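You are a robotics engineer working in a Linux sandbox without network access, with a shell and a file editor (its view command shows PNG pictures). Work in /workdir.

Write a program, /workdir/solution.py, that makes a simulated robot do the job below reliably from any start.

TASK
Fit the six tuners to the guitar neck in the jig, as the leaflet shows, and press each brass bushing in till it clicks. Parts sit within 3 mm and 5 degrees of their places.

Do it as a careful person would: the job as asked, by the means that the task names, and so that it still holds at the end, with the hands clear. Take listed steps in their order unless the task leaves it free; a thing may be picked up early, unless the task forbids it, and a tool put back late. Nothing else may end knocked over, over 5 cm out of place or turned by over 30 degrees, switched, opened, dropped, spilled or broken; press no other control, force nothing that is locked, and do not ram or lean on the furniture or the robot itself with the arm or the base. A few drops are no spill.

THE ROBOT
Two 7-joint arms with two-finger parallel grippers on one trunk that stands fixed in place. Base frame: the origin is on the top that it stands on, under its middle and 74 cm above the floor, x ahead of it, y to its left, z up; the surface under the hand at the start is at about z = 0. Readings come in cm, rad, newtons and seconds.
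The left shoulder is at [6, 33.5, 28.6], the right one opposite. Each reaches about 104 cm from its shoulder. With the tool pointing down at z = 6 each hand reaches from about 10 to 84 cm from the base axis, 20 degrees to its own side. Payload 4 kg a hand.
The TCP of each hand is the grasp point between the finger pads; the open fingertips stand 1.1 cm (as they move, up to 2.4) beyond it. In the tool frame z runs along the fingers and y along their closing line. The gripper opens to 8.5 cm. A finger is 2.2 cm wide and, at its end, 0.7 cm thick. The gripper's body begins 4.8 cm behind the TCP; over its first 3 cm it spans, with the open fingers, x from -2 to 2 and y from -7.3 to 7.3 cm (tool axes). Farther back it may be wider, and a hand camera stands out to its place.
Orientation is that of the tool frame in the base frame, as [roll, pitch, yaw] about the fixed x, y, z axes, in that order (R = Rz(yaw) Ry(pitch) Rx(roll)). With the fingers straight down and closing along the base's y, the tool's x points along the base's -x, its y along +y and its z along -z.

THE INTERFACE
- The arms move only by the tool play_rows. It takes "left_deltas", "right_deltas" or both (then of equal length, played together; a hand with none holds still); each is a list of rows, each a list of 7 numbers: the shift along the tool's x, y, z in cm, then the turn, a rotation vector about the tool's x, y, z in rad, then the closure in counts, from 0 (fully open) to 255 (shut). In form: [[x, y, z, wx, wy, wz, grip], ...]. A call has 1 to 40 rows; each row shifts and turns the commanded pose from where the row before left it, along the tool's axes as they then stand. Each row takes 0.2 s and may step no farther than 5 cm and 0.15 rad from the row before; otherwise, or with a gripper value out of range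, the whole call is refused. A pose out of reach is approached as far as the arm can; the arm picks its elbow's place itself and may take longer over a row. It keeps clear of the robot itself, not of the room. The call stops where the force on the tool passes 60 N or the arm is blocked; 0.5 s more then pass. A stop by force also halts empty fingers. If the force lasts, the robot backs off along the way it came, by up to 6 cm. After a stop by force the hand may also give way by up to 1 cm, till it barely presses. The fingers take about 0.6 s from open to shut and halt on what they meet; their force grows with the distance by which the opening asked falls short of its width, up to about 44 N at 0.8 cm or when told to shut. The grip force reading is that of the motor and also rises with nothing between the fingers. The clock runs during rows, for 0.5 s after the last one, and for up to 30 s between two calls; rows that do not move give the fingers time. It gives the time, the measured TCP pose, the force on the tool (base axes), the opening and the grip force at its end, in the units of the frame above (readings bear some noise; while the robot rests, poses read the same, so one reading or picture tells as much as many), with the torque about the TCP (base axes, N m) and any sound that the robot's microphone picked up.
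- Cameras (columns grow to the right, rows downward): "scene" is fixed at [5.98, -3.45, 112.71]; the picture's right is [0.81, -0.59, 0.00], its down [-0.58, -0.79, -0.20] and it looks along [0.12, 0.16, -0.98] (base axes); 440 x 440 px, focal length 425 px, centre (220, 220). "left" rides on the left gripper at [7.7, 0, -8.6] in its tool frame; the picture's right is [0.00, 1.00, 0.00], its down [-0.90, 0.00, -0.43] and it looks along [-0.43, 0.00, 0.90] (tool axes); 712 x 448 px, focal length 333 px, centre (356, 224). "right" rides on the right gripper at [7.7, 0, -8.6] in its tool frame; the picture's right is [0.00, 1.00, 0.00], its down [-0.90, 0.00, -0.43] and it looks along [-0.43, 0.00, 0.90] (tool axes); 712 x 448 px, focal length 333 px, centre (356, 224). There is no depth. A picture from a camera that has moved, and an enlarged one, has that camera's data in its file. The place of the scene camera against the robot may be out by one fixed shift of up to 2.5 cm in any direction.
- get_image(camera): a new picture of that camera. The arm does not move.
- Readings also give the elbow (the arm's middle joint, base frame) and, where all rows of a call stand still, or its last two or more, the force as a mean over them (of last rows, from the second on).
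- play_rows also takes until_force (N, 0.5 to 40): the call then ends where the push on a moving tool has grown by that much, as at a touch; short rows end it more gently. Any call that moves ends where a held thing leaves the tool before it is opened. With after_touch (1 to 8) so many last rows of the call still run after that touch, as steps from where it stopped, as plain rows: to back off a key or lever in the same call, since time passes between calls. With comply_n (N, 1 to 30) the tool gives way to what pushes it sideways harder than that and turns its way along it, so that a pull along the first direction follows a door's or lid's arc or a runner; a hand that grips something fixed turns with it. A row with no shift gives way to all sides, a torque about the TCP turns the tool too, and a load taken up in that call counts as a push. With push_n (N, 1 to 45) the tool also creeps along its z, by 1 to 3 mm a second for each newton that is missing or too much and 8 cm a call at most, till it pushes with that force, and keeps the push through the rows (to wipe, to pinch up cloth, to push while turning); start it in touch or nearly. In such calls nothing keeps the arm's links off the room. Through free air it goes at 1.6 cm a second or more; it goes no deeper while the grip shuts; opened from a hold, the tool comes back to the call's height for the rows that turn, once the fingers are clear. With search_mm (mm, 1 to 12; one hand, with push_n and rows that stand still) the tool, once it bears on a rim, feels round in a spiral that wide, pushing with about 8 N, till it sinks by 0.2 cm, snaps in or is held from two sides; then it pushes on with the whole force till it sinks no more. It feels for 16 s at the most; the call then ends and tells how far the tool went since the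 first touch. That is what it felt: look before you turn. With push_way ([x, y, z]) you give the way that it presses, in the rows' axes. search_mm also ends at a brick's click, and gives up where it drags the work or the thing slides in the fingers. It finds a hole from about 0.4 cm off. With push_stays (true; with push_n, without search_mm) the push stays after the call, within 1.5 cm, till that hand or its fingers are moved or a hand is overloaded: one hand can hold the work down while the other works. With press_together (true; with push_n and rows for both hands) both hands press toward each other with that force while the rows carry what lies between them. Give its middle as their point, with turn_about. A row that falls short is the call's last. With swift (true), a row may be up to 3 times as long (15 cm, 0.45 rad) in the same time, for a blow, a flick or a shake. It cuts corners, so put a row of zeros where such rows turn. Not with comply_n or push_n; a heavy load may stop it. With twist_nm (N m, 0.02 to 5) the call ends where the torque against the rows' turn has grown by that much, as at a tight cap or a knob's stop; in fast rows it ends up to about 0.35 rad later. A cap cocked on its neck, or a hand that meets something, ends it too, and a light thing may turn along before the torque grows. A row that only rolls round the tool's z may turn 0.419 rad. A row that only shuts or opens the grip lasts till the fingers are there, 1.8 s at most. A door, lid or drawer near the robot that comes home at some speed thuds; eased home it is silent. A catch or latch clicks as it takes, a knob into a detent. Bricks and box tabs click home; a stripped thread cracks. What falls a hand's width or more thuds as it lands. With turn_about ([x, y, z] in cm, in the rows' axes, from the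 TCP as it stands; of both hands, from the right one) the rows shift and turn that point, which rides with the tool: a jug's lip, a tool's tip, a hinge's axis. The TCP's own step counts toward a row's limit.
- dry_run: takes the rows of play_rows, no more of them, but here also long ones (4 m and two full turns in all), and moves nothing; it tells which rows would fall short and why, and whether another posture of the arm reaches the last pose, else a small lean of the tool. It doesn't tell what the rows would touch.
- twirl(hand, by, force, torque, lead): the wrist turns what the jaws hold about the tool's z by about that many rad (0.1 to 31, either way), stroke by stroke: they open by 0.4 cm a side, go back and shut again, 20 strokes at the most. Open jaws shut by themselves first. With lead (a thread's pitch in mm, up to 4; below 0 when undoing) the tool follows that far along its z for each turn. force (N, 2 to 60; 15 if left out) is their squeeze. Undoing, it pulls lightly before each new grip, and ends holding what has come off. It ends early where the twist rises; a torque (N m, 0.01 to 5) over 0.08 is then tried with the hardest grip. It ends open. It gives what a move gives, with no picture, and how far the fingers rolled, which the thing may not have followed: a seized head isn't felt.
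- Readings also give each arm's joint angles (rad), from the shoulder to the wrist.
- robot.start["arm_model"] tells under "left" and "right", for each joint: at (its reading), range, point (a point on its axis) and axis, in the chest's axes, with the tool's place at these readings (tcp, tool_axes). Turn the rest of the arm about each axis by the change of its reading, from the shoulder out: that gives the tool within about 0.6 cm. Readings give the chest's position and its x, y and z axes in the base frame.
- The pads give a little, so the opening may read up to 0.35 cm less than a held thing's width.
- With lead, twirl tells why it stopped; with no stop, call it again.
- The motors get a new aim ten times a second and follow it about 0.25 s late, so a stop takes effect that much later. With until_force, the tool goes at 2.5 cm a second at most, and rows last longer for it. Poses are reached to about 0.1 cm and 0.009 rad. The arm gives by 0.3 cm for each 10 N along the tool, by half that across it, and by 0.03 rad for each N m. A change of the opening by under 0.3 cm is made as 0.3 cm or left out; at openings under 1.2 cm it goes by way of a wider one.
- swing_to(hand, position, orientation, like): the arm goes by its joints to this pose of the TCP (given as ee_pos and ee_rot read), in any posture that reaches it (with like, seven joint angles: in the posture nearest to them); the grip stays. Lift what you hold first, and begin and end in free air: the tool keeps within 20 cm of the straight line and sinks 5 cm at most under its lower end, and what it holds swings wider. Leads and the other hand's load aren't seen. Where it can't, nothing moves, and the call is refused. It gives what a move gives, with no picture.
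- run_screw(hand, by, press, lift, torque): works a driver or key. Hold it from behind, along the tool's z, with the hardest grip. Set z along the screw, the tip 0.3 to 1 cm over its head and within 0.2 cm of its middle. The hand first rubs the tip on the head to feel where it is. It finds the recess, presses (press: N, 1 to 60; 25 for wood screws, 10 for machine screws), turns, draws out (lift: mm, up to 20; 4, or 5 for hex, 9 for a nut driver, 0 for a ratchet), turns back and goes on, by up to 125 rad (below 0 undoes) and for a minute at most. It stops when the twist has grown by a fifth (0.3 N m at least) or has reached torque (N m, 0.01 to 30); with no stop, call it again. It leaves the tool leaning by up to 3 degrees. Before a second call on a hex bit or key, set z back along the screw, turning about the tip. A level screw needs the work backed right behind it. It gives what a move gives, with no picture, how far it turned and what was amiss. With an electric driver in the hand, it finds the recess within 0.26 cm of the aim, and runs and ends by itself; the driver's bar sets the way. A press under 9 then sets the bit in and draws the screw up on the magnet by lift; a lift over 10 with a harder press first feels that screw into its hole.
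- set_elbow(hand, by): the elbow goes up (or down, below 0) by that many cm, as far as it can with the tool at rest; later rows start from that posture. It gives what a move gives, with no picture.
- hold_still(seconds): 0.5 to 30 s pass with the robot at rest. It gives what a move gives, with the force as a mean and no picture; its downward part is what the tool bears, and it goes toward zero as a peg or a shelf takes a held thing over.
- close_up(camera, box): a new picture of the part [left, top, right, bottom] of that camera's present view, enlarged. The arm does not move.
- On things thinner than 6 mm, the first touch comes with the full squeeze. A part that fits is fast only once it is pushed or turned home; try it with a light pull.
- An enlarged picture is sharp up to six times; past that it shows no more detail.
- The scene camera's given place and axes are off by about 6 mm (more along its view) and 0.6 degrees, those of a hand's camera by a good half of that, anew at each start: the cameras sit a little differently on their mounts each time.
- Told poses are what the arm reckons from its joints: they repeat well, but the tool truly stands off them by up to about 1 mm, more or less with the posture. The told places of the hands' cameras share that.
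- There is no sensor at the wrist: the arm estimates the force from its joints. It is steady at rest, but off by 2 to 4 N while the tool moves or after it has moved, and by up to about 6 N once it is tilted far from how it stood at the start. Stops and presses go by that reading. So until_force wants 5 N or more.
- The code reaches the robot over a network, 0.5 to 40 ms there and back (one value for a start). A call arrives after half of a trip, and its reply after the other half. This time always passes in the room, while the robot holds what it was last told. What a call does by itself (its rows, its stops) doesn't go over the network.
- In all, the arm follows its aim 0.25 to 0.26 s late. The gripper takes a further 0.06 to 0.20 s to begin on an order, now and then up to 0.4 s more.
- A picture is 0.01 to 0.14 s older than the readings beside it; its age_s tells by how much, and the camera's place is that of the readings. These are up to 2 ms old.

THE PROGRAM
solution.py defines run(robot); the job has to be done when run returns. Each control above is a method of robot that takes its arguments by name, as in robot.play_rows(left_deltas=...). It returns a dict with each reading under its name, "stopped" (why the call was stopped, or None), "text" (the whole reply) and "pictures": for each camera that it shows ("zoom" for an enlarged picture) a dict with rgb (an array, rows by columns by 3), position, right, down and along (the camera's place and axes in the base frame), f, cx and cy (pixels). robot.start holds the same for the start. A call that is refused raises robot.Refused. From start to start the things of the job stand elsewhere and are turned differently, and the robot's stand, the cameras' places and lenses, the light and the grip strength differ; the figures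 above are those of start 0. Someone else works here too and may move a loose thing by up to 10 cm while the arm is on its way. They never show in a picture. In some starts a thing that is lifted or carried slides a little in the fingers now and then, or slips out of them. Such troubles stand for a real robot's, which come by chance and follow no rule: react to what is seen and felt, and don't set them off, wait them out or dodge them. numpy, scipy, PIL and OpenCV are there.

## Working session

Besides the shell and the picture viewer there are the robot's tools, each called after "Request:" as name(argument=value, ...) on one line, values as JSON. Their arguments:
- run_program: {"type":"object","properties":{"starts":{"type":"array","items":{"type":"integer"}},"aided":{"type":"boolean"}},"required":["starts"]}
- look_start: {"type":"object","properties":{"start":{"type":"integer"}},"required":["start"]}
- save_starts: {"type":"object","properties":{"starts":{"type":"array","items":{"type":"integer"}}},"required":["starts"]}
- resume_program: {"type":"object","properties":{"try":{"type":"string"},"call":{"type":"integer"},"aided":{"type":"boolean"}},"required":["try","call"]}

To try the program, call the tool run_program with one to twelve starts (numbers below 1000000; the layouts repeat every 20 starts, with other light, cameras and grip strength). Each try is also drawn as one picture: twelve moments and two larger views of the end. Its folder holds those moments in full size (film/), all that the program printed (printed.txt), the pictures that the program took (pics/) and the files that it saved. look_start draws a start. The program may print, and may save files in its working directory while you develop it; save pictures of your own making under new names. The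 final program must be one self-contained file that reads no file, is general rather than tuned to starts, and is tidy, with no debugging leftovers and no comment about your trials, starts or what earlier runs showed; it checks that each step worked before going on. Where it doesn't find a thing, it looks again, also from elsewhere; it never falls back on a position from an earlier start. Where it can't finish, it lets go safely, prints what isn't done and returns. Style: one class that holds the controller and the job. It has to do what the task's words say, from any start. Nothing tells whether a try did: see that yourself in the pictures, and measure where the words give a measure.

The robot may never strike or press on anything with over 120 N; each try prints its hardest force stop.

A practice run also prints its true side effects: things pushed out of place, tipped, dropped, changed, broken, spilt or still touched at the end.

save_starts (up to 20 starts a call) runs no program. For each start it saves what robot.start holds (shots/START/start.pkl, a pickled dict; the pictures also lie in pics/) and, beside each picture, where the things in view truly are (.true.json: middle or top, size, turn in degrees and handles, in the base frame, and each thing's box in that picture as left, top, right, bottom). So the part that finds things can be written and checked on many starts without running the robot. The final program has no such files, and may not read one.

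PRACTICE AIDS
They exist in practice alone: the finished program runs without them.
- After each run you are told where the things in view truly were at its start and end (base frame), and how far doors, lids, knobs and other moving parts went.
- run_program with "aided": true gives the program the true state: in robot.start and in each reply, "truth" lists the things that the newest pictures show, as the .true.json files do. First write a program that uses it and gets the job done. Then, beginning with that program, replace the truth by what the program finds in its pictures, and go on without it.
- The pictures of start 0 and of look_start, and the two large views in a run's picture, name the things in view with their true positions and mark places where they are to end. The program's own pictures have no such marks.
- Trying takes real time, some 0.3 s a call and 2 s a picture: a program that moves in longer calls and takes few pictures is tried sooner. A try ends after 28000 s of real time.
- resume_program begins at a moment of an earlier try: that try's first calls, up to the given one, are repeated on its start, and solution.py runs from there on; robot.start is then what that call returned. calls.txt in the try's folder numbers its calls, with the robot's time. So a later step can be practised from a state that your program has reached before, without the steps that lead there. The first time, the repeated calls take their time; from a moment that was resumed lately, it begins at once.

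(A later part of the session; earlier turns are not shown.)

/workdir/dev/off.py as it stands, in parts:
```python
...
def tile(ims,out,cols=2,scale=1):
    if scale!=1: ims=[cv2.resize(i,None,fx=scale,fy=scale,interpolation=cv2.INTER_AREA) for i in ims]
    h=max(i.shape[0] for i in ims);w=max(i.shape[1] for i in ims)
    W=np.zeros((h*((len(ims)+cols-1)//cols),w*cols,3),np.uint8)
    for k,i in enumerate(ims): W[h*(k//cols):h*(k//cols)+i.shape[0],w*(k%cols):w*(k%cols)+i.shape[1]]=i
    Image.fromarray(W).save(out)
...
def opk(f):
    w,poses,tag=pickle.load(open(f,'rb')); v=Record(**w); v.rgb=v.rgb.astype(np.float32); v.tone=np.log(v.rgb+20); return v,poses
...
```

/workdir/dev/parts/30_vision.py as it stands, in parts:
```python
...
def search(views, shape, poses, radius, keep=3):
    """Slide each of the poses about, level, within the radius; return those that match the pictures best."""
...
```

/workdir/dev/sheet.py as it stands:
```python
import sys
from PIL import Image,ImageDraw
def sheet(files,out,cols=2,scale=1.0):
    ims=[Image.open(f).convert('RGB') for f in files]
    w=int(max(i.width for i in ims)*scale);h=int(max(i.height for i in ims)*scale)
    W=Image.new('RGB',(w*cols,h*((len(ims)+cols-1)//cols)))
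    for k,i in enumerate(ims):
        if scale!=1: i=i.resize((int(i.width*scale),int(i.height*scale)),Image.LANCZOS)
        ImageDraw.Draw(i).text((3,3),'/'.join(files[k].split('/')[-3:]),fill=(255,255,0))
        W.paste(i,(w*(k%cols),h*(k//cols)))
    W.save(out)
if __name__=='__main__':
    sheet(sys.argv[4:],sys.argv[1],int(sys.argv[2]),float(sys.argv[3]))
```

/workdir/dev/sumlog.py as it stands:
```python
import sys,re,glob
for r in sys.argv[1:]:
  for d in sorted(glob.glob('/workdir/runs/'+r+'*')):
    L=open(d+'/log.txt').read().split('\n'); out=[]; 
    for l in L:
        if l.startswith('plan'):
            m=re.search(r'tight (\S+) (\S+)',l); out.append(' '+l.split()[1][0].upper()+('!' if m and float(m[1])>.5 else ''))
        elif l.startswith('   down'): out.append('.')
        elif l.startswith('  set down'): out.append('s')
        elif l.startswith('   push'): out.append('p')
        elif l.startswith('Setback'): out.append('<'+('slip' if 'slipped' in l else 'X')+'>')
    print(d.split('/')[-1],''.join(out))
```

Request:
run_program(starts=[9,10,12,13,14,15,17,18,19])

```text
start 9: the program ran to its end; ended at 650 s after 418 calls; force stops 0; side effects: none; picture: runs/033_start9/film.png
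truly, at the start (base frame, cm): fretted guitar neck middle [52.3, -0.2, 1.4], turned -88.0 degrees; tuner middle [40.1, 47.1, 1.9], turned 24.0 degrees; tuner middle [10.1, 19.9, 1.9], turned 140.0 degrees; tuner middle [16.3, 17.0, 1.9], turned -152.0 degrees; tuner middle [24.2, 30.4, 1.9], turned -158.0 degrees; tuner middle [50.6, 51.5, 1.9], turned 125.0 degrees; tuner middle [53.6, 35.9, 1.9], turned 95.0 degrees; brass bushing middle [43.7, 31.2, 0.6], turned -64.0 degrees; brass bushing middle [43.3, 8.2, 0.6], turned -27.0 degrees; leaflet middle [70.3, 9.3, 13.3], turned -92.0 degrees; strap pins carton middle [70.2, -38.0, 21.0], turned -98.0 degrees; dots carton middle [70.2, -31.0, 4.2], turned -90.0 degrees
truly, at the end (base frame, cm): fretted guitar neck middle [37.1, 1.5, 4.5], turned -90.0 degrees; tuner middle [33.8, 30.0, 3.9], turned -89.0 degrees; tuner middle [40.6, 30.0, 3.9], turned 89.0 degrees; tuner middle [41.0, 22.0, 3.9], turned 90.0 degrees; tuner middle [33.4, 22.0, 3.9], turned -90.0 degrees; tuner middle [40.8, 26.0, 3.9], turned 90.0 degrees; tuner middle [33.6, 26.1, 3.9], turned -90.0 degrees; brass bushing middle [35.2, 26.1, 4.4], turned -62.0 degrees; brass bushing middle [39.3, 26.0, 4.4], turned -25.0 degrees; brass bushing middle [39.4, 22.0, 4.4], turned 157.0 degrees; brass bushing middle [34.9, 22.1, 4.4], turned 83.0 degrees; brass bushing middle [35.4, 30.1, 4.4], turned -59.0 degrees; brass bushing middle [39.1, 30.0, 4.4], turned -24.0 degrees
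The job is done.

start 10: the program ran to its end; ended at 823 s after 496 calls; force stops 0; side effects: none; picture: runs/033_start10/film.png
truly, at the start (base frame, cm): fretted guitar neck middle [53.6, -3.8, 1.4], turned -91.0 degrees; tuner middle [36.1, 43.5, 1.9], turned -39.0 degrees; tuner middle [44.8, 38.3, 1.9], turned -148.0 degrees; tuner middle [19.5, 20.6, 1.9], turned -107.0 degrees; tuner middle [27.5, 53.8, 1.9], turned 4.0 degrees; tuner middle [66.9, 31.5, 1.9], turned 56.0 degrees; tuner middle [51.4, 51.0, 1.9], turned 0.0 degrees; brass bushing middle [31.6, -4.6, 0.6], turned -105.0 degrees; brass bushing middle [46.0, 6.3, 0.6], turned -24.0 degrees; leaflet middle [70.1, 5.1, 13.3], turned -87.0 degrees; nut blanks carton middle [70.2, 47.0, 4.2], turned -93.0 degrees; strap pins carton middle [70.2, -38.0, 21.0], turned -98.0 degrees; dots carton middle [70.2, -31.0, 4.2], turned -90.0 degrees
truly, at the end (base frame, cm): fretted guitar neck middle [37.1, 1.3, 4.5], turned -90.0 degrees; tuner middle [33.8, 30.0, 3.9], turned -90.0 degrees; tuner middle [33.6, 26.0, 3.9], turned -90.0 degrees; tuner middle [33.4, 22.0, 3.9], turned -90.0 degrees; tuner middle [40.6, 29.9, 3.9], turned 90.0 degrees; tuner middle [40.9, 21.9, 3.9], turned 90.0 degrees; tuner middle [40.8, 26.0, 3.9], turned 91.0 degrees; brass bushing middle [39.0, 29.9, 4.4], turned 66.0 degrees; brass bushing middle [35.1, 25.9, 4.4], turned 157.0 degrees; brass bushing middle [39.4, 21.9, 4.4], turned 127.0 degrees; brass bushing middle [39.2, 25.9, 4.4], turned 170.0 degrees; brass bushing middle [34.9, 21.9, 4.4], turned 20.0 degrees; brass bushing middle [35.3, 29.9, 4.4], turned -67.0 degrees
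Setback: the bushing has moved.
Setback: the fingers do not get round the bushing.
Setback: the fingers do not get round the bushing.
The job is done.

start 12: the program ran to its end; ended at 726 s after 437 calls; force stops 0; side effects: none; picture: runs/033_start12/film.png
truly, at the start (base frame, cm): fretted guitar neck middle [48.4, -5.0, 1.4], turned -88.0 degrees; tuner middle [36.6, 35.5, 1.9], turned -90.0 degrees; tuner middle [45.3, 38.5, 1.9], turned -90.0 degrees; tuner middle [58.2, 40.9, 1.9], turned 63.0 degrees; tuner middle [46.5, 46.0, 1.9], turned 34.0 degrees; tuner middle [32.5, 46.5, 1.9], turned 76.0 degrees; tuner middle [56.6, 50.7, 1.9], turned -28.0 degrees; brass bushing middle [58.1, 12.9, 0.6], turned 43.0 degrees; brass bushing middle [19.9, 29.1, 0.6], turned -119.0 degrees; brass bushing middle [20.8, -6.1, 0.6], turned 15.0 degrees; brass bushing middle [16.2, 27.2, 0.6], turned 125.0 degrees; brass bushing middle [22.2, 24.3, 0.6], turned 117.0 degrees; brass bushing middle [20.1, -13.5, 0.6], turned -10.0 degrees; nut blanks carton middle [70.2, 47.0, 4.2], turned -93.0 degrees; leaflet middle [71.2, 7.9, 13.3], turned -90.0 degrees; fret wire carton middle [70.2, 65.0, 4.2], turned -88.0 degrees
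truly, at the end (base frame, cm): fretted guitar neck middle [37.2, 1.5, 4.5], turned -90.0 degrees; tuner middle [33.4, 22.0, 3.9], turned -89.0 degrees; tuner middle [33.6, 26.1, 3.9], turned -90.0 degrees; tuner middle [40.8, 26.0, 3.9], turned 90.0 degrees; tuner middle [41.0, 22.0, 3.9], turned 89.0 degrees; tuner middle [33.8, 30.1, 3.9], turned -90.0 degrees; tuner middle [40.6, 30.1, 3.9], turned 90.0 degrees; brass bushing middle [39.5, 22.1, 4.4], turned 72.0 degrees; brass bushing middle [35.2, 26.1, 4.4], turned -172.0 degrees; brass bushing middle [39.3, 26.1, 4.4], turned -65.0 degrees; brass bushing middle [35.4, 30.1, 4.4], turned 132.0 degrees; brass bushing middle [35.0, 22.1, 4.4], turned 80.0 degrees; brass bushing middle [39.1, 30.1, 4.4], turned 108.0 degrees
The job is done.

start 13: the program ran to its end; ended at 825 s after 479 calls; force stops 0; side effects: none; picture: runs/033_start13/film.png
truly, at the start (base frame, cm): fretted guitar neck middle [53.3, -7.8, 1.4], turned -46.0 degrees; tuner middle [16.1, -12.5, 1.9], turned -137.0 degrees; tuner middle [12.3, -1.0, 1.9], turned -160.0 degrees; tuner middle [19.7, -19.5, 1.9], turned 150.0 degrees; tuner middle [19.2, 6.3, 1.9], turned 92.0 degrees; tuner middle [13.9, 13.3, 1.9], turned 135.0 degrees; tuner middle [26.7, 21.9, 1.9], turned 67.0 degrees; brass bushing middle [62.5, -30.2, 0.6], turned -180.0 degrees; brass bushing middle [45.4, -42.6, 0.6], turned -12.0 degrees; brass bushing middle [35.4, -39.5, 0.6], turned -105.0 degrees; brass bushing middle [23.4, -34.7, 0.6], turned -62.0 degrees; brass bushing middle [32.1, -36.9, 0.6], turned -29.0 degrees; leaflet middle [60.4, 8.1, 13.3], turned -46.0 degrees
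truly, at the end (base frame, cm): fretted guitar neck middle [46.5, -22.3, 4.5], turned -45.0 degrees; tuner middle [28.7, 0.3, 3.9], turned 135.0 degrees; tuner middle [26.6, -7.4, 3.9], turned -46.0 degrees; tuner middle [29.3, -10.4, 3.9], turned -45.0 degrees; tuner middle [23.9, -4.4, 3.9], turned -45.0 degrees; tuner middle [34.7, -5.0, 3.9], turned 135.0 degrees; tuner middle [31.7, -2.3, 3.9], turned 135.0 degrees; brass bushing middle [27.7, -6.3, 4.4], turned -38.0 degrees; brass bushing middle [30.6, -3.4, 4.4], turned 180.0 degrees; brass bushing middle [27.6, -0.7, 4.4], turned 5.0 degrees; brass bushing middle [33.6, -6.1, 4.4], turned -90.0 degrees; brass bushing middle [30.4, -9.3, 4.4], turned -94.0 degrees; brass bushing middle [25.0, -3.3, 4.4], turned 26.0 degrees; copper wire spool middle [-12.6, 79.3, 22.0], turned -45.0 degrees; fret wire carton middle [24.9, 46.1, 4.2], turned -43.0 degrees
Setback: the tuner slipped out of the fingers.
The job is done.

start 14: the program ran to its end; ended at 911 s after 530 calls; force stops 0; side effects: none; picture: runs/033_start14/film.png
truly, at the start (base frame, cm): fretted guitar neck middle [51.6, -7.1, 1.4], turned -94.0 degrees; tuner middle [32.1, 35.0, 1.9], turned 111.0 degrees; tuner middle [37.8, 47.7, 1.9], turned -26.0 degrees; tuner middle [16.9, 19.1, 1.9], turned -64.0 degrees; tuner middle [49.1, 41.4, 1.9], turned -82.0 degrees; tuner middle [56.4, 46.6, 1.9], turned 148.0 degrees; tuner middle [15.9, 33.3, 1.9], turned 40.0 degrees; brass bushing middle [27.6, 27.2, 0.6], turned 165.0 degrees; brass bushing middle [29.3, 19.9, 0.6], turned 19.0 degrees; leaflet middle [70.3, 2.8, 13.3], turned -93.0 degrees; nut blanks carton middle [70.2, 47.0, 4.2], turned -93.0 degrees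; fret wire carton middle [70.2, 65.0, 4.2], turned -88.0 degrees
truly, at the end (base frame, cm): fretted guitar neck middle [37.2, 1.4, 4.5], turned -90.0 degrees; tuner middle [33.4, 22.0, 3.9], turned -91.0 degrees; tuner middle [41.0, 22.0, 3.9], turned 90.0 degrees; tuner middle [33.6, 26.0, 3.9], turned -90.0 degrees; tuner middle [33.8, 30.0, 3.9], turned -90.0 degrees; tuner middle [40.8, 26.0, 3.9], turned 90.0 degrees; tuner middle [40.6, 30.1, 3.9], turned 90.0 degrees; brass bushing middle [35.2, 26.0, 4.4], turned -36.0 degrees; brass bushing middle [34.9, 22.0, 4.4], turned 151.0 degrees; brass bushing middle [39.3, 26.0, 4.4], turned 113.0 degrees; brass bushing middle [35.4, 30.0, 4.4], turned -56.0 degrees; brass bushing middle [39.1, 30.0, 4.4], turned 61.0 degrees
Setback: the bushing has moved.
Setback: the bushing slipped out of the fingers.
Setback: the bushing lies otherwise than was thought.
Setback: the bushing lies otherwise than was thought.
The job is done.

start 15: the program ran to its end; ended at 759 s after 446 calls; force stops 0; side effects: none; picture: runs/033_start15/film.png
truly, at the start (base frame, cm): fretted guitar neck middle [45.1, -15.1, 1.4], turned -95.0 degrees; tuner middle [43.3, 48.7, 1.9], turned -13.0 degrees; tuner middle [13.3, 14.0, 1.9], turned 111.0 degrees; tuner middle [6.8, 19.5, 1.9], turned 93.0 degrees; tuner middle [25.4, 28.1, 1.9], turned -27.0 degrees; tuner middle [26.3, 37.2, 1.9], turned -85.0 degrees; tuner middle [41.8, 34.6, 1.9], turned 96.0 degrees; leaflet middle [65.0, 8.3, 13.3], turned -92.0 degrees; strap pins carton middle [65.2, -43.0, 21.0], turned -98.0 degrees; dots carton middle [65.2, -36.0, 4.2], turned -90.0 degrees; nut blanks carton middle [65.2, 42.0, 4.2],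 turned -93.0 degrees
truly, at the end (base frame, cm): fretted guitar neck middle [32.2, -3.6, 4.5], turned -90.0 degrees; tuner middle [35.6, 25.0, 3.9], turned 90.0 degrees; tuner middle [36.0, 17.0, 3.9], turned 90.0 degrees; tuner middle [35.9, 21.0, 3.9], turned 89.0 degrees; tuner middle [28.4, 17.0, 3.9], turned -90.0 degrees; tuner middle [28.6, 21.0, 3.9], turned -90.0 degrees; tuner middle [28.8, 25.0, 3.9], turned -90.0 degrees; brass bushing middle [30.4, 25.0, 4.4], turned -176.0 degrees; brass bushing middle [34.5, 17.0, 4.4], turned 98.0 degrees; brass bushing middle [34.3, 21.0, 4.4], turned -83.0 degrees; brass bushing middle [30.2, 21.0, 4.4], turned -168.0 degrees; brass bushing middle [30.0, 17.0, 4.4], turned 70.0 degrees; brass bushing middle [34.1, 25.0, 4.4], turned -28.0 degrees
Setback: the fingers do not get round the bushing.
Setback: the bushing has moved.
The job is done.

start 17: the program ran to its end; ended at 1208 s after 658 calls; force stops 0; side effects: none; picture: runs/033_start17/film.png
truly, at the start (base frame, cm): fretted guitar neck middle [50.3, -36.3, 1.4], turned -90.0 degrees; tuner middle [30.9, -4.4, 1.9], turned -168.0 degrees; tuner middle [48.6, -0.1, 1.9], turned -98.0 degrees; tuner middle [15.2, -15.1, 1.9], turned -74.0 degrees; tuner middle [56.7, -9.9, 1.9], turned 1.0 degrees; tuner middle [59.5, 2.9, 1.9], turned 7.0 degrees; tuner middle [50.4, 19.5, 1.9], turned -55.0 degrees; brass bushing middle [43.5, -46.5, 0.6], turned -145.0 degrees; brass bushing middle [42.3, -2.7, 0.6], turned 78.0 degrees; brass bushing middle [16.9, -34.1, 0.6], turned -72.0 degrees; brass bushing middle [30.4, -40.4, 0.6], turned -43.0 degrees; strap pins carton middle [70.2, -78.0, 21.0], turned -98.0 degrees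; dots carton middle [70.2, -71.0, 4.2], turned -90.0 degrees; nut blanks carton middle [70.2, 7.0, 4.2], turned -93.0 degrees; leaflet middle [71.3, -32.3, 13.3], turned -90.0 degrees
truly, at the end (base frame, cm): fretted guitar neck middle [37.3, -38.6, 4.5], turned -90.0 degrees; tuner middle [33.5, -18.0, 3.9], turned -91.0 degrees; tuner middle [33.9, -10.0, 3.9], turned -90.0 degrees; tuner middle [33.7, -14.0, 3.9], turned -90.0 degrees; tuner middle [41.1, -18.0, 3.9], turned 91.0 degrees; tuner middle [40.7, -10.1, 3.9], turned 90.0 degrees; tuner middle [40.8, -14.0, 3.9], turned 91.0 degrees; brass bushing middle [39.5, -18.0, 4.4], turned -89.0 degrees; brass bushing middle [35.2, -14.0, 4.4], turned -142.0 degrees; brass bushing middle [35.0, -18.0, 4.4], turned 20.0 degrees; brass bushing middle [35.4, -10.0, 4.4], turned 156.0 degrees; brass bushing middle [39.3, -14.0, 4.4], turned 53.0 degrees; brass bushing middle [39.1, -10.0, 4.4], turned -36.0 degrees
Setback: the tuner lies otherwise than was thought.
Setback: the tuner slipped out of the fingers.
Setback: the bushing has moved.
Setback: the bushing slipped out of the fingers.
REFUSED right [[ 0.85   0.665 -0.038  2.082  0.262  1.028  0.131]
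 [ 0.267  0.592 -0.372  2.164 -0.123  0.856  2.618]] it found no way there; nothing moved
Setback: there is no way to take the bushing.
Setback: there is no way to take the bushing.
Setback: the bushing lies otherwise than was thought.
The job is done.

start 18: the program ran to its end; ended at 721 s after 448 calls; force stops 0; side effects: none; picture: runs/033_start18/film.png
truly, at the start (base frame, cm): fretted guitar neck middle [43.2, -13.0, 1.4], turned -91.0 degrees; tuner middle [32.1, 40.4, 1.9], turned 57.0 degrees; tuner middle [24.0, 20.5, 1.9], turned -167.0 degrees; tuner middle [48.0, 54.0, 1.9], turned -78.0 degrees; tuner middle [13.1, 26.1, 1.9], turned -62.0 degrees; tuner middle [48.0, 23.9, 1.9], turned -111.0 degrees; tuner middle [45.0, 33.8, 1.9], turned 162.0 degrees; brass bushing middle [18.7, 26.8, 0.6], turned 63.0 degrees; brass bushing middle [23.6, 27.7, 0.6], turned -80.0 degrees; brass bushing middle [8.9, 5.5, 0.6], turned 34.0 degrees; brass bushing middle [16.3, -3.3, 0.6], turned 36.0 degrees; brass bushing middle [22.0, -20.1, 0.6], turned -176.0 degrees; brass bushing middle [50.7, 8.6, 0.6], turned 40.0 degrees; nut blanks carton middle [65.2, 42.0, 4.2], turned -93.0 degrees; leaflet middle [65.6, 3.0, 13.3], turned -90.0 degrees; fret wire carton middle [65.2, 60.0, 4.2], turned -88.0 degrees
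truly, at the end (base frame, cm): fretted guitar neck middle [32.2, -3.5, 4.5], turned -90.0 degrees; tuner middle [35.8, 21.0, 3.9], turned 89.0 degrees; tuner middle [28.4, 17.1, 3.9], turned -90.0 degrees; tuner middle [35.6, 25.1, 3.9], turned 90.0 degrees; tuner middle [28.6, 21.0, 3.9], turned -90.0 degrees; tuner middle [36.0, 17.1, 3.9], turned 90.0 degrees; tuner middle [28.8, 25.1, 3.9], turned -90.0 degrees; brass bushing middle [30.2, 21.1, 4.4], turned 54.0 degrees; brass bushing middle [30.0, 17.1, 4.4], turned -121.0 degrees; brass bushing middle [34.3, 21.1, 4.4], turned -19.0 degrees; brass bushing middle [34.5, 17.1, 4.4], turned -23.0 degrees; brass bushing middle [34.1, 25.1, 4.4], turned -162.0 degrees; brass bushing middle [30.4, 25.1, 4.4], turned 35.0 degrees
Setback: the tuner slipped out of the fingers.
The job is done.

start 19: the program ran to its end; ended at 727 s after 462 calls; force stops 0; side effects: none; picture: runs/033_start19/film.png
truly, at the start (base frame, cm): fretted guitar neck middle [55.5, -14.7, 1.4], turned -44.0 degrees; tuner middle [20.6, 12.7, 1.9], turned 49.0 degrees; tuner middle [16.9, -19.4, 1.9], turned 7.0 degrees; tuner middle [16.7, 6.5, 1.9], turned -43.0 degrees; tuner middle [21.5, -10.8, 1.9], turned 35.0 degrees; tuner middle [13.3, 19.4, 1.9], turned -2.0 degrees; tuner middle [11.8, -3.8, 1.9], turned -75.0 degrees; brass bushing middle [50.5, 1.9, 0.6], turned -16.0 degrees; brass bushing middle [45.3, -40.8, 0.6], turned -171.0 degrees; brass bushing middle [36.9, -21.7, 0.6], turned -94.0 degrees; brass bushing middle [37.3, -39.4, 0.6], turned 104.0 degrees; brass bushing middle [37.4, -32.4, 0.6], turned -148.0 degrees; leaflet middle [65.5, 6.0, 13.3], turned -45.0 degrees
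truly, at the end (base frame, cm): fretted guitar neck middle [46.6, -22.2, 4.5], turned -45.0 degrees; tuner middle [31.7, -2.2, 3.9], turned 135.0 degrees; tuner middle [34.7, -5.0, 3.9], turned 135.0 degrees; tuner middle [23.9, -4.4, 3.9], turned -46.0 degrees; tuner middle [29.3, -10.3, 3.9], turned -45.0 degrees; tuner middle [28.7, 0.4, 3.9], turned 135.0 degrees; tuner middle [26.6, -7.4, 3.9], turned -45.0 degrees; brass bushing middle [25.1, -3.3, 4.4], turned -8.0 degrees; brass bushing middle [27.7, -0.7, 4.4], turned 123.0 degrees; brass bushing middle [30.4, -9.2, 4.4], turned -107.0 degrees; brass bushing middle [30.6, -3.4, 4.4], turned -132.0 degrees; brass bushing middle [27.7, -6.3, 4.4], turned 158.0 degrees; brass bushing middle [33.6, -6.1, 4.4], turned -161.0 degrees; fret wire carton middle [24.9, 46.1, 4.2], turned -43.0 degrees
Setback: the bushing lies otherwise than was thought.
Setback: the bushing sits badly in the fingers.
Setback: the bushing lies otherwise than was thought.
The job is done.
```

```bash
cd /workdir; python3 dev/sumlog.py 033; for s in 10 14 15 17 19; do echo "== $s"; grep -B4 -A1 "Setback" runs/033_start$s/log.txt | grep -v -E "state|^     at|^--|>> play|push 28|touch|lies \[" | cut -c1-135; done
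```

```text
033_start10  T.. T. T.. Ts T. T. T. N. B<X> B..p B..p B<X> B<X> B.p B.p Bs B.p B...p
033_start12  T. T. T.. T. Ts T. T. N. B...p B..p B.p B.p B.p B.p
033_start13  T<slip> T. T. T.. T. T. Ts Ts T. N. B.p B.p B.p B.p B.p B.p
033_start14  T. T.. T. T. Ts T.. Ts T. N. B<X> B.p B..p B....p B.p B.p B<slip> B<X> B<X> Bs B.p
033_start15  T. T. T. T. T. T. N. B.p B.pp B<X> B..p B..p B..pp B<X> B.p
033_start17  T. T.... T.. T. T<X> T<slip> T. Ts Ts T... N. B..p B....p B<X> B<slip> B..p B.p Bs B.p<X><X> B<X> Bs Bs Bs B.p
033_start18  T.... T. T. T.. T<slip> T. T. N. B.p B..p B....p B..p B..p B.p
033_start19  T. T. T. T. T. T. N. B<X> B.p B...p B.p B.p B.pp B<X>s B<X> Bs B.p
033_start9  T. T. T.. T. T.. T. N. B..p B.p B.p B..pp B.p B.p
== 10
plan bushing [45.99  6.27 -0.  ] y-0.0 t0.0 left 0.25 [0.   0.   2.83] y-180.0 t0.0 tight 0.0 6.0 t 458
  65 examine [46.02  6.3  -0.  ] y0.0 t0.0 0.83
  66 near [46.01  6.3  -0.  ] y0.0 t0.0 0.4
Setback: the bushing has moved.
plan bushing [31.61 -4.59 -0.  ] y0.0 t0.0 left 0.61 [-0.35 -0.    2.83] y-180.0 t0.0 tight 0.0 6.0 t 559
  80 examine [31.63 -4.57 -0.  ] y0.0 t0.0 0.81
  81 near [31.63 -4.57  0.  ] y-0.0 t0.0 0.77
Setback: the fingers do not get round the bushing.
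plan bushing [31.63 -4.57  0.  ] y-0.0 t0.0 left 0.98 [-0.35  0.    2.83] y0.0 t0.0 tight 0.0 6.0 t 580
  82 examine [31.62 -4.6   0.  ] y-0.0 t0.0 0.77
  83 near [31.62 -4.59  0.  ] y0.0 t0.1 0.79
Setback: the fingers do not get round the bushing.
== 14
plan bushing [29.07 19.79 -0.  ] y0.0 t0.0 right 0.32 [-0.    0.    2.83] y0.0 t0.0 tight 0.0 6.0 t 500
  69 examine [29.29 19.89  0.  ] y0.0 t0.0 0.77
  70 near [29.29 19.89  0.  ] y0.0 t0.0 0.38
Setback: the bushing has moved.
  102 examine [20.01 18.71  0.45] y75.8 t67.0 0.84
  103 near [20.1  18.67  0.45] y74.8 t67.0 0.61
  grip 1.41 [0.06 0.03 0.03] y-0.1 t0.1
   >> swing_to ['stopped (left hand): the held thing left the tool; the commanded pose is now the measured one']
Setback: the bushing slipped out of the fingers.
  104 examine [36.69 35.99  0.45] y-131.1 t67.0 0.78
plan bushing [36.69 35.99  0.45] y-131.1 t67.0 left 6.0 [-0.    0.57  2.93] y-90.0 t6.0 tight 0.0 6.0 t 824
  105 examine [36.63 36.05  0.45] y-130.6 t67.0 0.82
Setback: the bushing lies otherwise than was thought.
plan bushing [36.63 36.05  0.45] y-130.7 t67.0 left 6.38 [-0.    0.57  2.93] y-89.8 t6.0 tight 0.0 6.0 t 836
  106 examine [36.61 36.05  0.45] y-131.0 t67.0 0.83
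Setback: the bushing lies otherwise than was thought.
== 15
plan bushing [26.21 -3.35 -0.  ] y-0.0 t0.0 right 0.36 [0.   0.   2.83] y-180.0 t0.0 tight 0.0 6.0 t 472
  74 examine [26.27 -3.37  0.  ] y0.0 t0.0 0.88
  75 near [26.26 -3.38  0.  ] y-0.0 t0.0 0.86
Setback: the fingers do not get round the bushing.
plan bushing [ 21.95 -25.84  -0.  ] y0.0 t0.0 left 0.71 [-0.   -0.    2.83] y60.0 t0.0 tight 0.0 6.0 t 644
  94 examine [ 22.03 -25.72  -0.  ] y0.0 t0.0 0.8
  95 near [ 22.03 -25.72   0.  ] y0.0 t0.0 0.39
Setback: the bushing has moved.
== 17
plan tuner [59.29  4.4  -0.  ] y96.7 t0.0 right 3.66 [-0.    1.38  4.59] y-90.0 t30.0 tight 0.0 6.0 t 272
  46 examine [59.32  4.45  0.  ] y96.9 t0.1 0.78
Setback: the tuner lies otherwise than was thought.
  47 examine [59.26  4.41  0.  ] y97.0 t0.3 0.79
  48 near [59.27  4.4   0.01] y97.1 t0.4 0.75
  grip 0.61 [ 0.02 -0.03  0.  ] y0.0 t0.1
   >> swing_to ['stopped (right hand): the held thing left the tool; the commanded pose is now the measured one']
Setback: the tuner slipped out of the fingers.
plan bushing [ 16.86 -34.16  -0.  ] y0.0 t0.0 left 0.53 [0.14 0.14 2.82] y-135.0 t6.0 tight 0.0 6.0 t 695
  92 examine [ 16.93 -34.09  -0.  ] y0.0 t0.0 0.85
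  93 near [ 16.93 -34.09  -0.  ] y0.0 t0.0 0.42
Setback: the bushing has moved.
  95 examine [ 30.36 -40.44   0.  ] y0.0 t0.0 0.88
  96 near [ 30.37 -40.44  -0.  ] y0.0 t0.1 0.87
  grip 1.48 [0.02 0.   0.01] y0.0 t0.1
Setback: the bushing slipped out of the fingers.
Setback: there is no way to take the bushing.
  120 examine [ 29.55 -40.38   1.1 ] y-0.0 t180.0 0.47
  121 examine [ 30.22 -40.07   0.45] y-64.9 t67.1 0.55
Setback: there is no way to take the bushing.
  122 examine [ 29.57 -40.38  -0.  ] y-0.0 t0.0 0.58
plan bushing [ 29.57 -40.38  -0.  ] y-0.0 t0.0 right 1.07 [0.47 0.   3.08] y-180.0 t12.0 tight 0.0 6.0 t 1030
  123 examine [ 28.88 -40.36   0.45] y86.3 t67.0 0.81
Setback: the bushing lies otherwise than was thought.
== 19
   final head [ 0.02 -0.03 -0.01] heel [-57.58  -0.14   0.25]
plan bushing [ 36.88 -21.67  -0.  ] y0.0 t0.0 left 0.25 [-0.   -0.    2.83] y30.0 t0.0 tight 0.0 6.0 t 390
  64 examine [ 36.99 -21.62   0.  ] y-0.0 t0.0 0.78
Setback: the bushing lies otherwise than was thought.
  95 examine [ 45.27 -40.83  -0.  ] y-0.0 t0.0 0.77
  96 near [ 45.27 -40.83  -0.  ] y-0.0 t0.0 0.79
  grip 1.48 [-0.04 -0.02 -0.  ] y0.0 t0.2
   held [-0.36 -0.14 -0.01] y0.0 t0.1 0.36 0.38
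Setback: the bushing sits badly in the fingers.
  set down [ 45.31 -40.83  -0.33] y-0.1 t0.1
plan bushing [ 45.31 -40.83  -0.33] y-0.1 t0.1 right 0.33 [-0.   -0.    2.83] y90.0 t0.0 tight 0.0 6.0 t 645
  97 examine [ 44.9  -40.8    0.45] y89.7 t67.0 0.78
Setback: the bushing lies otherwise than was thought.
```

```bash
cd /workdir/runs; python3 ../dev/sheet.py /tmp/a.png 4 0.5 033_start10/o081.jpg 033_start10/o083.jpg 033_start15/o075.jpg 033_start17/o096.jpg 033_start17/o120.jpg 033_start17/o121.jpg 033_start17/o122.jpg 033_start17/o123.jpg 033_start19/o096.jpg $(ls -t 033_start19/pics/*zoom.png | head -0) 033_start19/o097.jpg 033_start14/o103.jpg 033_start14/o105.jpg; grep -n -A12 " 96 near" 033_start17/log.txt | cut -c1-150; grep -n " 6[23][0-9]\.[0-9] s" 033_start19/calls.txt | tr '\n' ';'
```

```text
224:  96 near [ 30.37 -40.44  -0.  ] y0.0 t0.1 0.87
225-  grip 1.48 [0.02 0.   0.01] y0.0 t0.1
226-   >> play_rows ['stopped in row 1 (right hand): the held thing left the tool; the commanded pose is now the measured one']
227-Setback: the bushing slipped out of the fingers.
228-     at 768.0
229-  state t0769 t 769.6
230-  97 examine [ 29.55 -40.4    1.1 ] y-0.0 t180.0 0.47
231-  98 examine [ 30.22 -40.07   0.45] y-65.0 t67.1 0.57
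232-  state t0781 t 781.3
233-plan bushing [ 15.73 -39.55  -0.  ] y0.0 t0.0 left 1.36 [0.52 0.3  2.73] y-150.0 t18.0 tight 0.0 6.0 t 781
234-  99 examine [ 15.8  -39.49  -0.  ] y0.0 t0.0 0.91
235-  100 near [ 15.79 -39.51   0.  ] y0.0 t0.0 0.83
236-  grip 1.48 [ 0.03 -0.02 -0.02] y-0.0 t0.1
392:392 622.3 s swing_to;393:393 623.2 s swing_to;394:394 623.2 s close_up;395:395 625.6 s play_rows;396:396 626.3 s play_rows;397:397 626.3 s close_up;398:398 627.9 s play_rows;399:399 629.2 s play_rows;400:400 629.9 s play_rows;401:401 631.0 s play_rows;402:402 634.7 s swing_to;403:403 634.7 s close_up;404:404 638.4 s swing_to;405:405 639.5 s play_rows;
```

View /tmp/a.png

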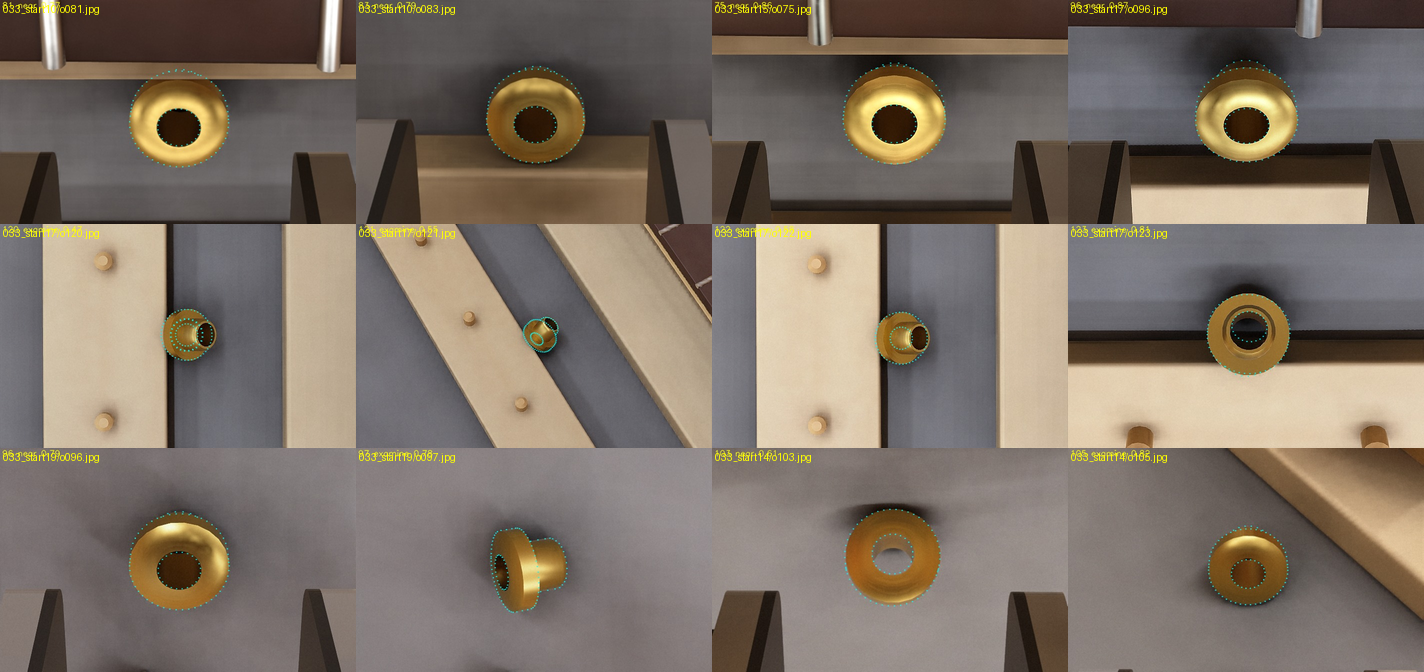

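```bash
cd /workdir/runs; ls 033_start19/pics | grep -E "^40[0-9]"; python3 ../dev/sheet.py /tmp/a.png 2 0.9 033_start19/pics/403_zoom.png 033_start19/o088.jpg; for s in 13 14 17 18; do grep -B3 "slipped" 033_start$s/log.txt | grep -v near | cut -c1-110; done
```

```text
409_zoom.json
409_zoom.png
  grip 0.55 [0.04 0.   0.02] y-0.1 t0.1
   >> play_rows ['stopped in row 3 (left hand): the held thing left the tool; the commanded pose is now the me
Setback: the tuner slipped out of the fingers.
  grip 1.41 [0.06 0.03 0.03] y-0.1 t0.1
   >> swing_to ['stopped (left hand): the held thing left the tool; the commanded pose is now the measured one
Setback: the bushing slipped out of the fingers.
  grip 0.61 [ 0.02 -0.03  0.  ] y0.0 t0.1
   >> swing_to ['stopped (right hand): the held thing left the tool; the commanded pose is now the measured on
Setback: the tuner slipped out of the fingers.
--
  grip 1.48 [0.02 0.   0.01] y0.0 t0.1
   >> play_rows ['stopped in row 1 (right hand): the held thing left the tool; the commanded pose is now the m
Setback: the bushing slipped out of the fingers.
  grip 0.6 [ 0.01 -0.02  0.02] y0.0 t0.2
   >> play_rows ['stopped in row 3 (left hand): the held thing left the tool; the commanded pose is now the me
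Setback: the tuner slipped out of the fingers.Traceback (most recent call last):
  File "/workdir/runs/../dev/sheet.py", line 13, in <module>
    sheet(sys.argv[4:],sys.argv[1],int(sys.argv[2]),float(sys.argv[3]))
    ~~~~~^^^^^^^^^^^^^^^^^^^^^^^^^^^^^^^^^^^^^^^^^^^^^^^^^^^^^^^^^^^^^^
  File "/workdir/runs/../dev/sheet.py", line 4, in sheet
    ims=[Image.open(f).convert('RGB') for f in files]
         ~~~~~~~~~~^^^
    fp = builtins.open(filename, "rb")
FileNotFoundError: [Errno 2] No such file or directory: '033_start19/pics/403_zoom.png'
```

View /tmp/a.png

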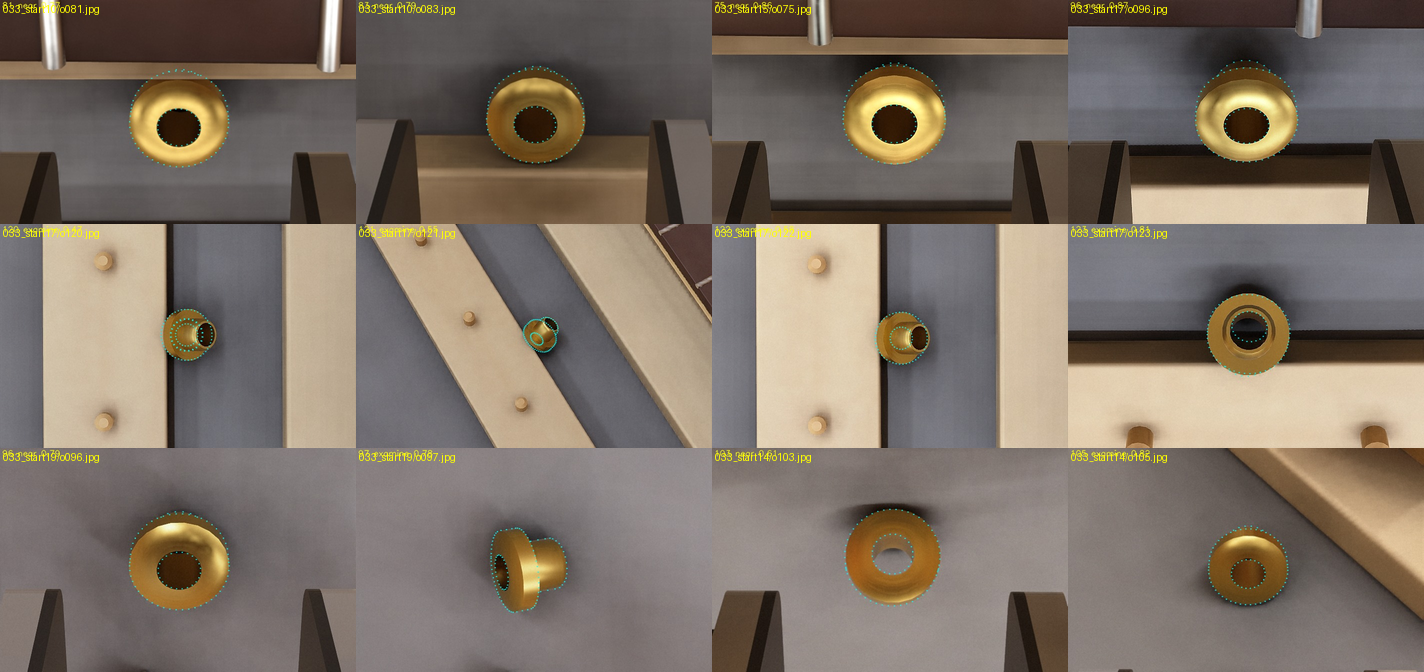

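```bash
cd /workdir/runs; ls 033_start19/pics | grep -E "^(3[89]|40)[0-9].*png" | tr '\n' ' '; python3 ../dev/sheet.py /tmp/a.png 3 0.65 $(ls 033_start19/pics/{38,39,40}?_*.png 2>/dev/null | tail -6)
```

```text
380_zoom.png 384_zoom.png 390_zoom.png 393_zoom.png 399_zoom.png 409_zoom.png 
```

View /tmp/a.png

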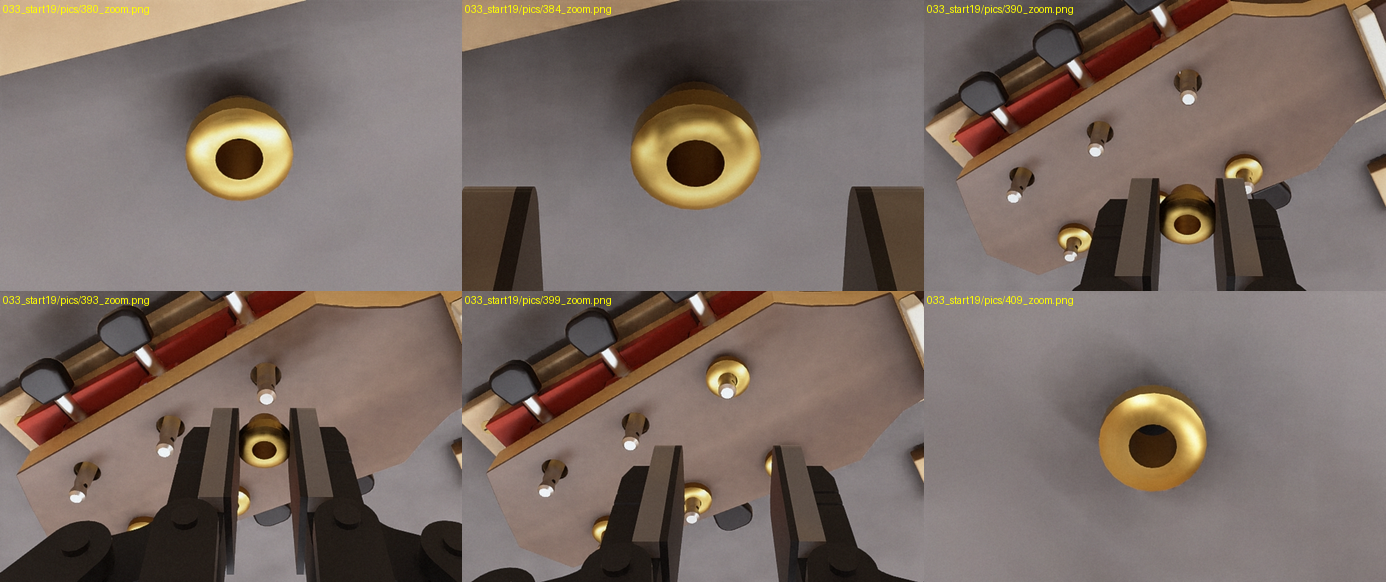

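```bash
cd /workdir/runs; cat > /tmp/a.py <<'E'
from off import *
import re
v,_=opk('/workdir/runs/033_start19/o096.pk')
fs=sorted(glob.glob('/workdir/runs/033_start19/pics/*zoom.png'),key=lambda f:int(re.search(r'/(\d+)_',f)[1]))
k=[i for i,f in enumerate(fs) if np.array_equal(np.array(Image.open(f).convert('RGB')),v.rgb.astype(np.uint8))][0]
print(fs[k:k+3]); tile([np.array(Image.open(f).convert('RGB')) for f in fs[k:k+2]],'/tmp/a.png',2,.9)
E
../dev/pd /tmp/a.py
```

```text
['/workdir/runs/033_start19/pics/442_zoom.png', '/workdir/runs/033_start19/pics/302_zoom.png', '/workdir/runs/033_start19/pics/266_zoom.png']
```

View /tmp/a.png

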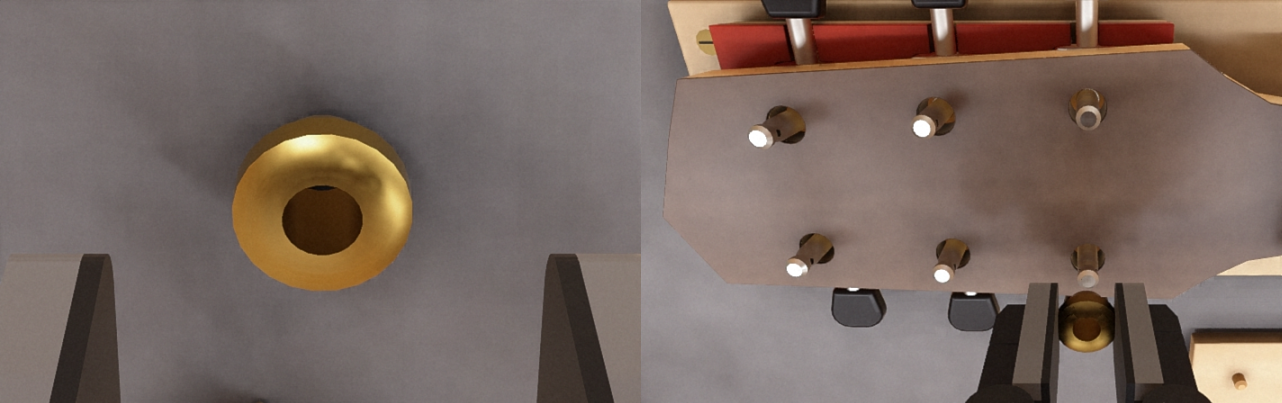

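```bash
cd /workdir/runs; python3 ../dev/sheet.py /tmp/a.png 2 0.8 $(ls 033_start19/pics/44[3-9]_*.png 033_start19/pics/45[0-9]_*.png | head -2)
```

```text
(no output)
```

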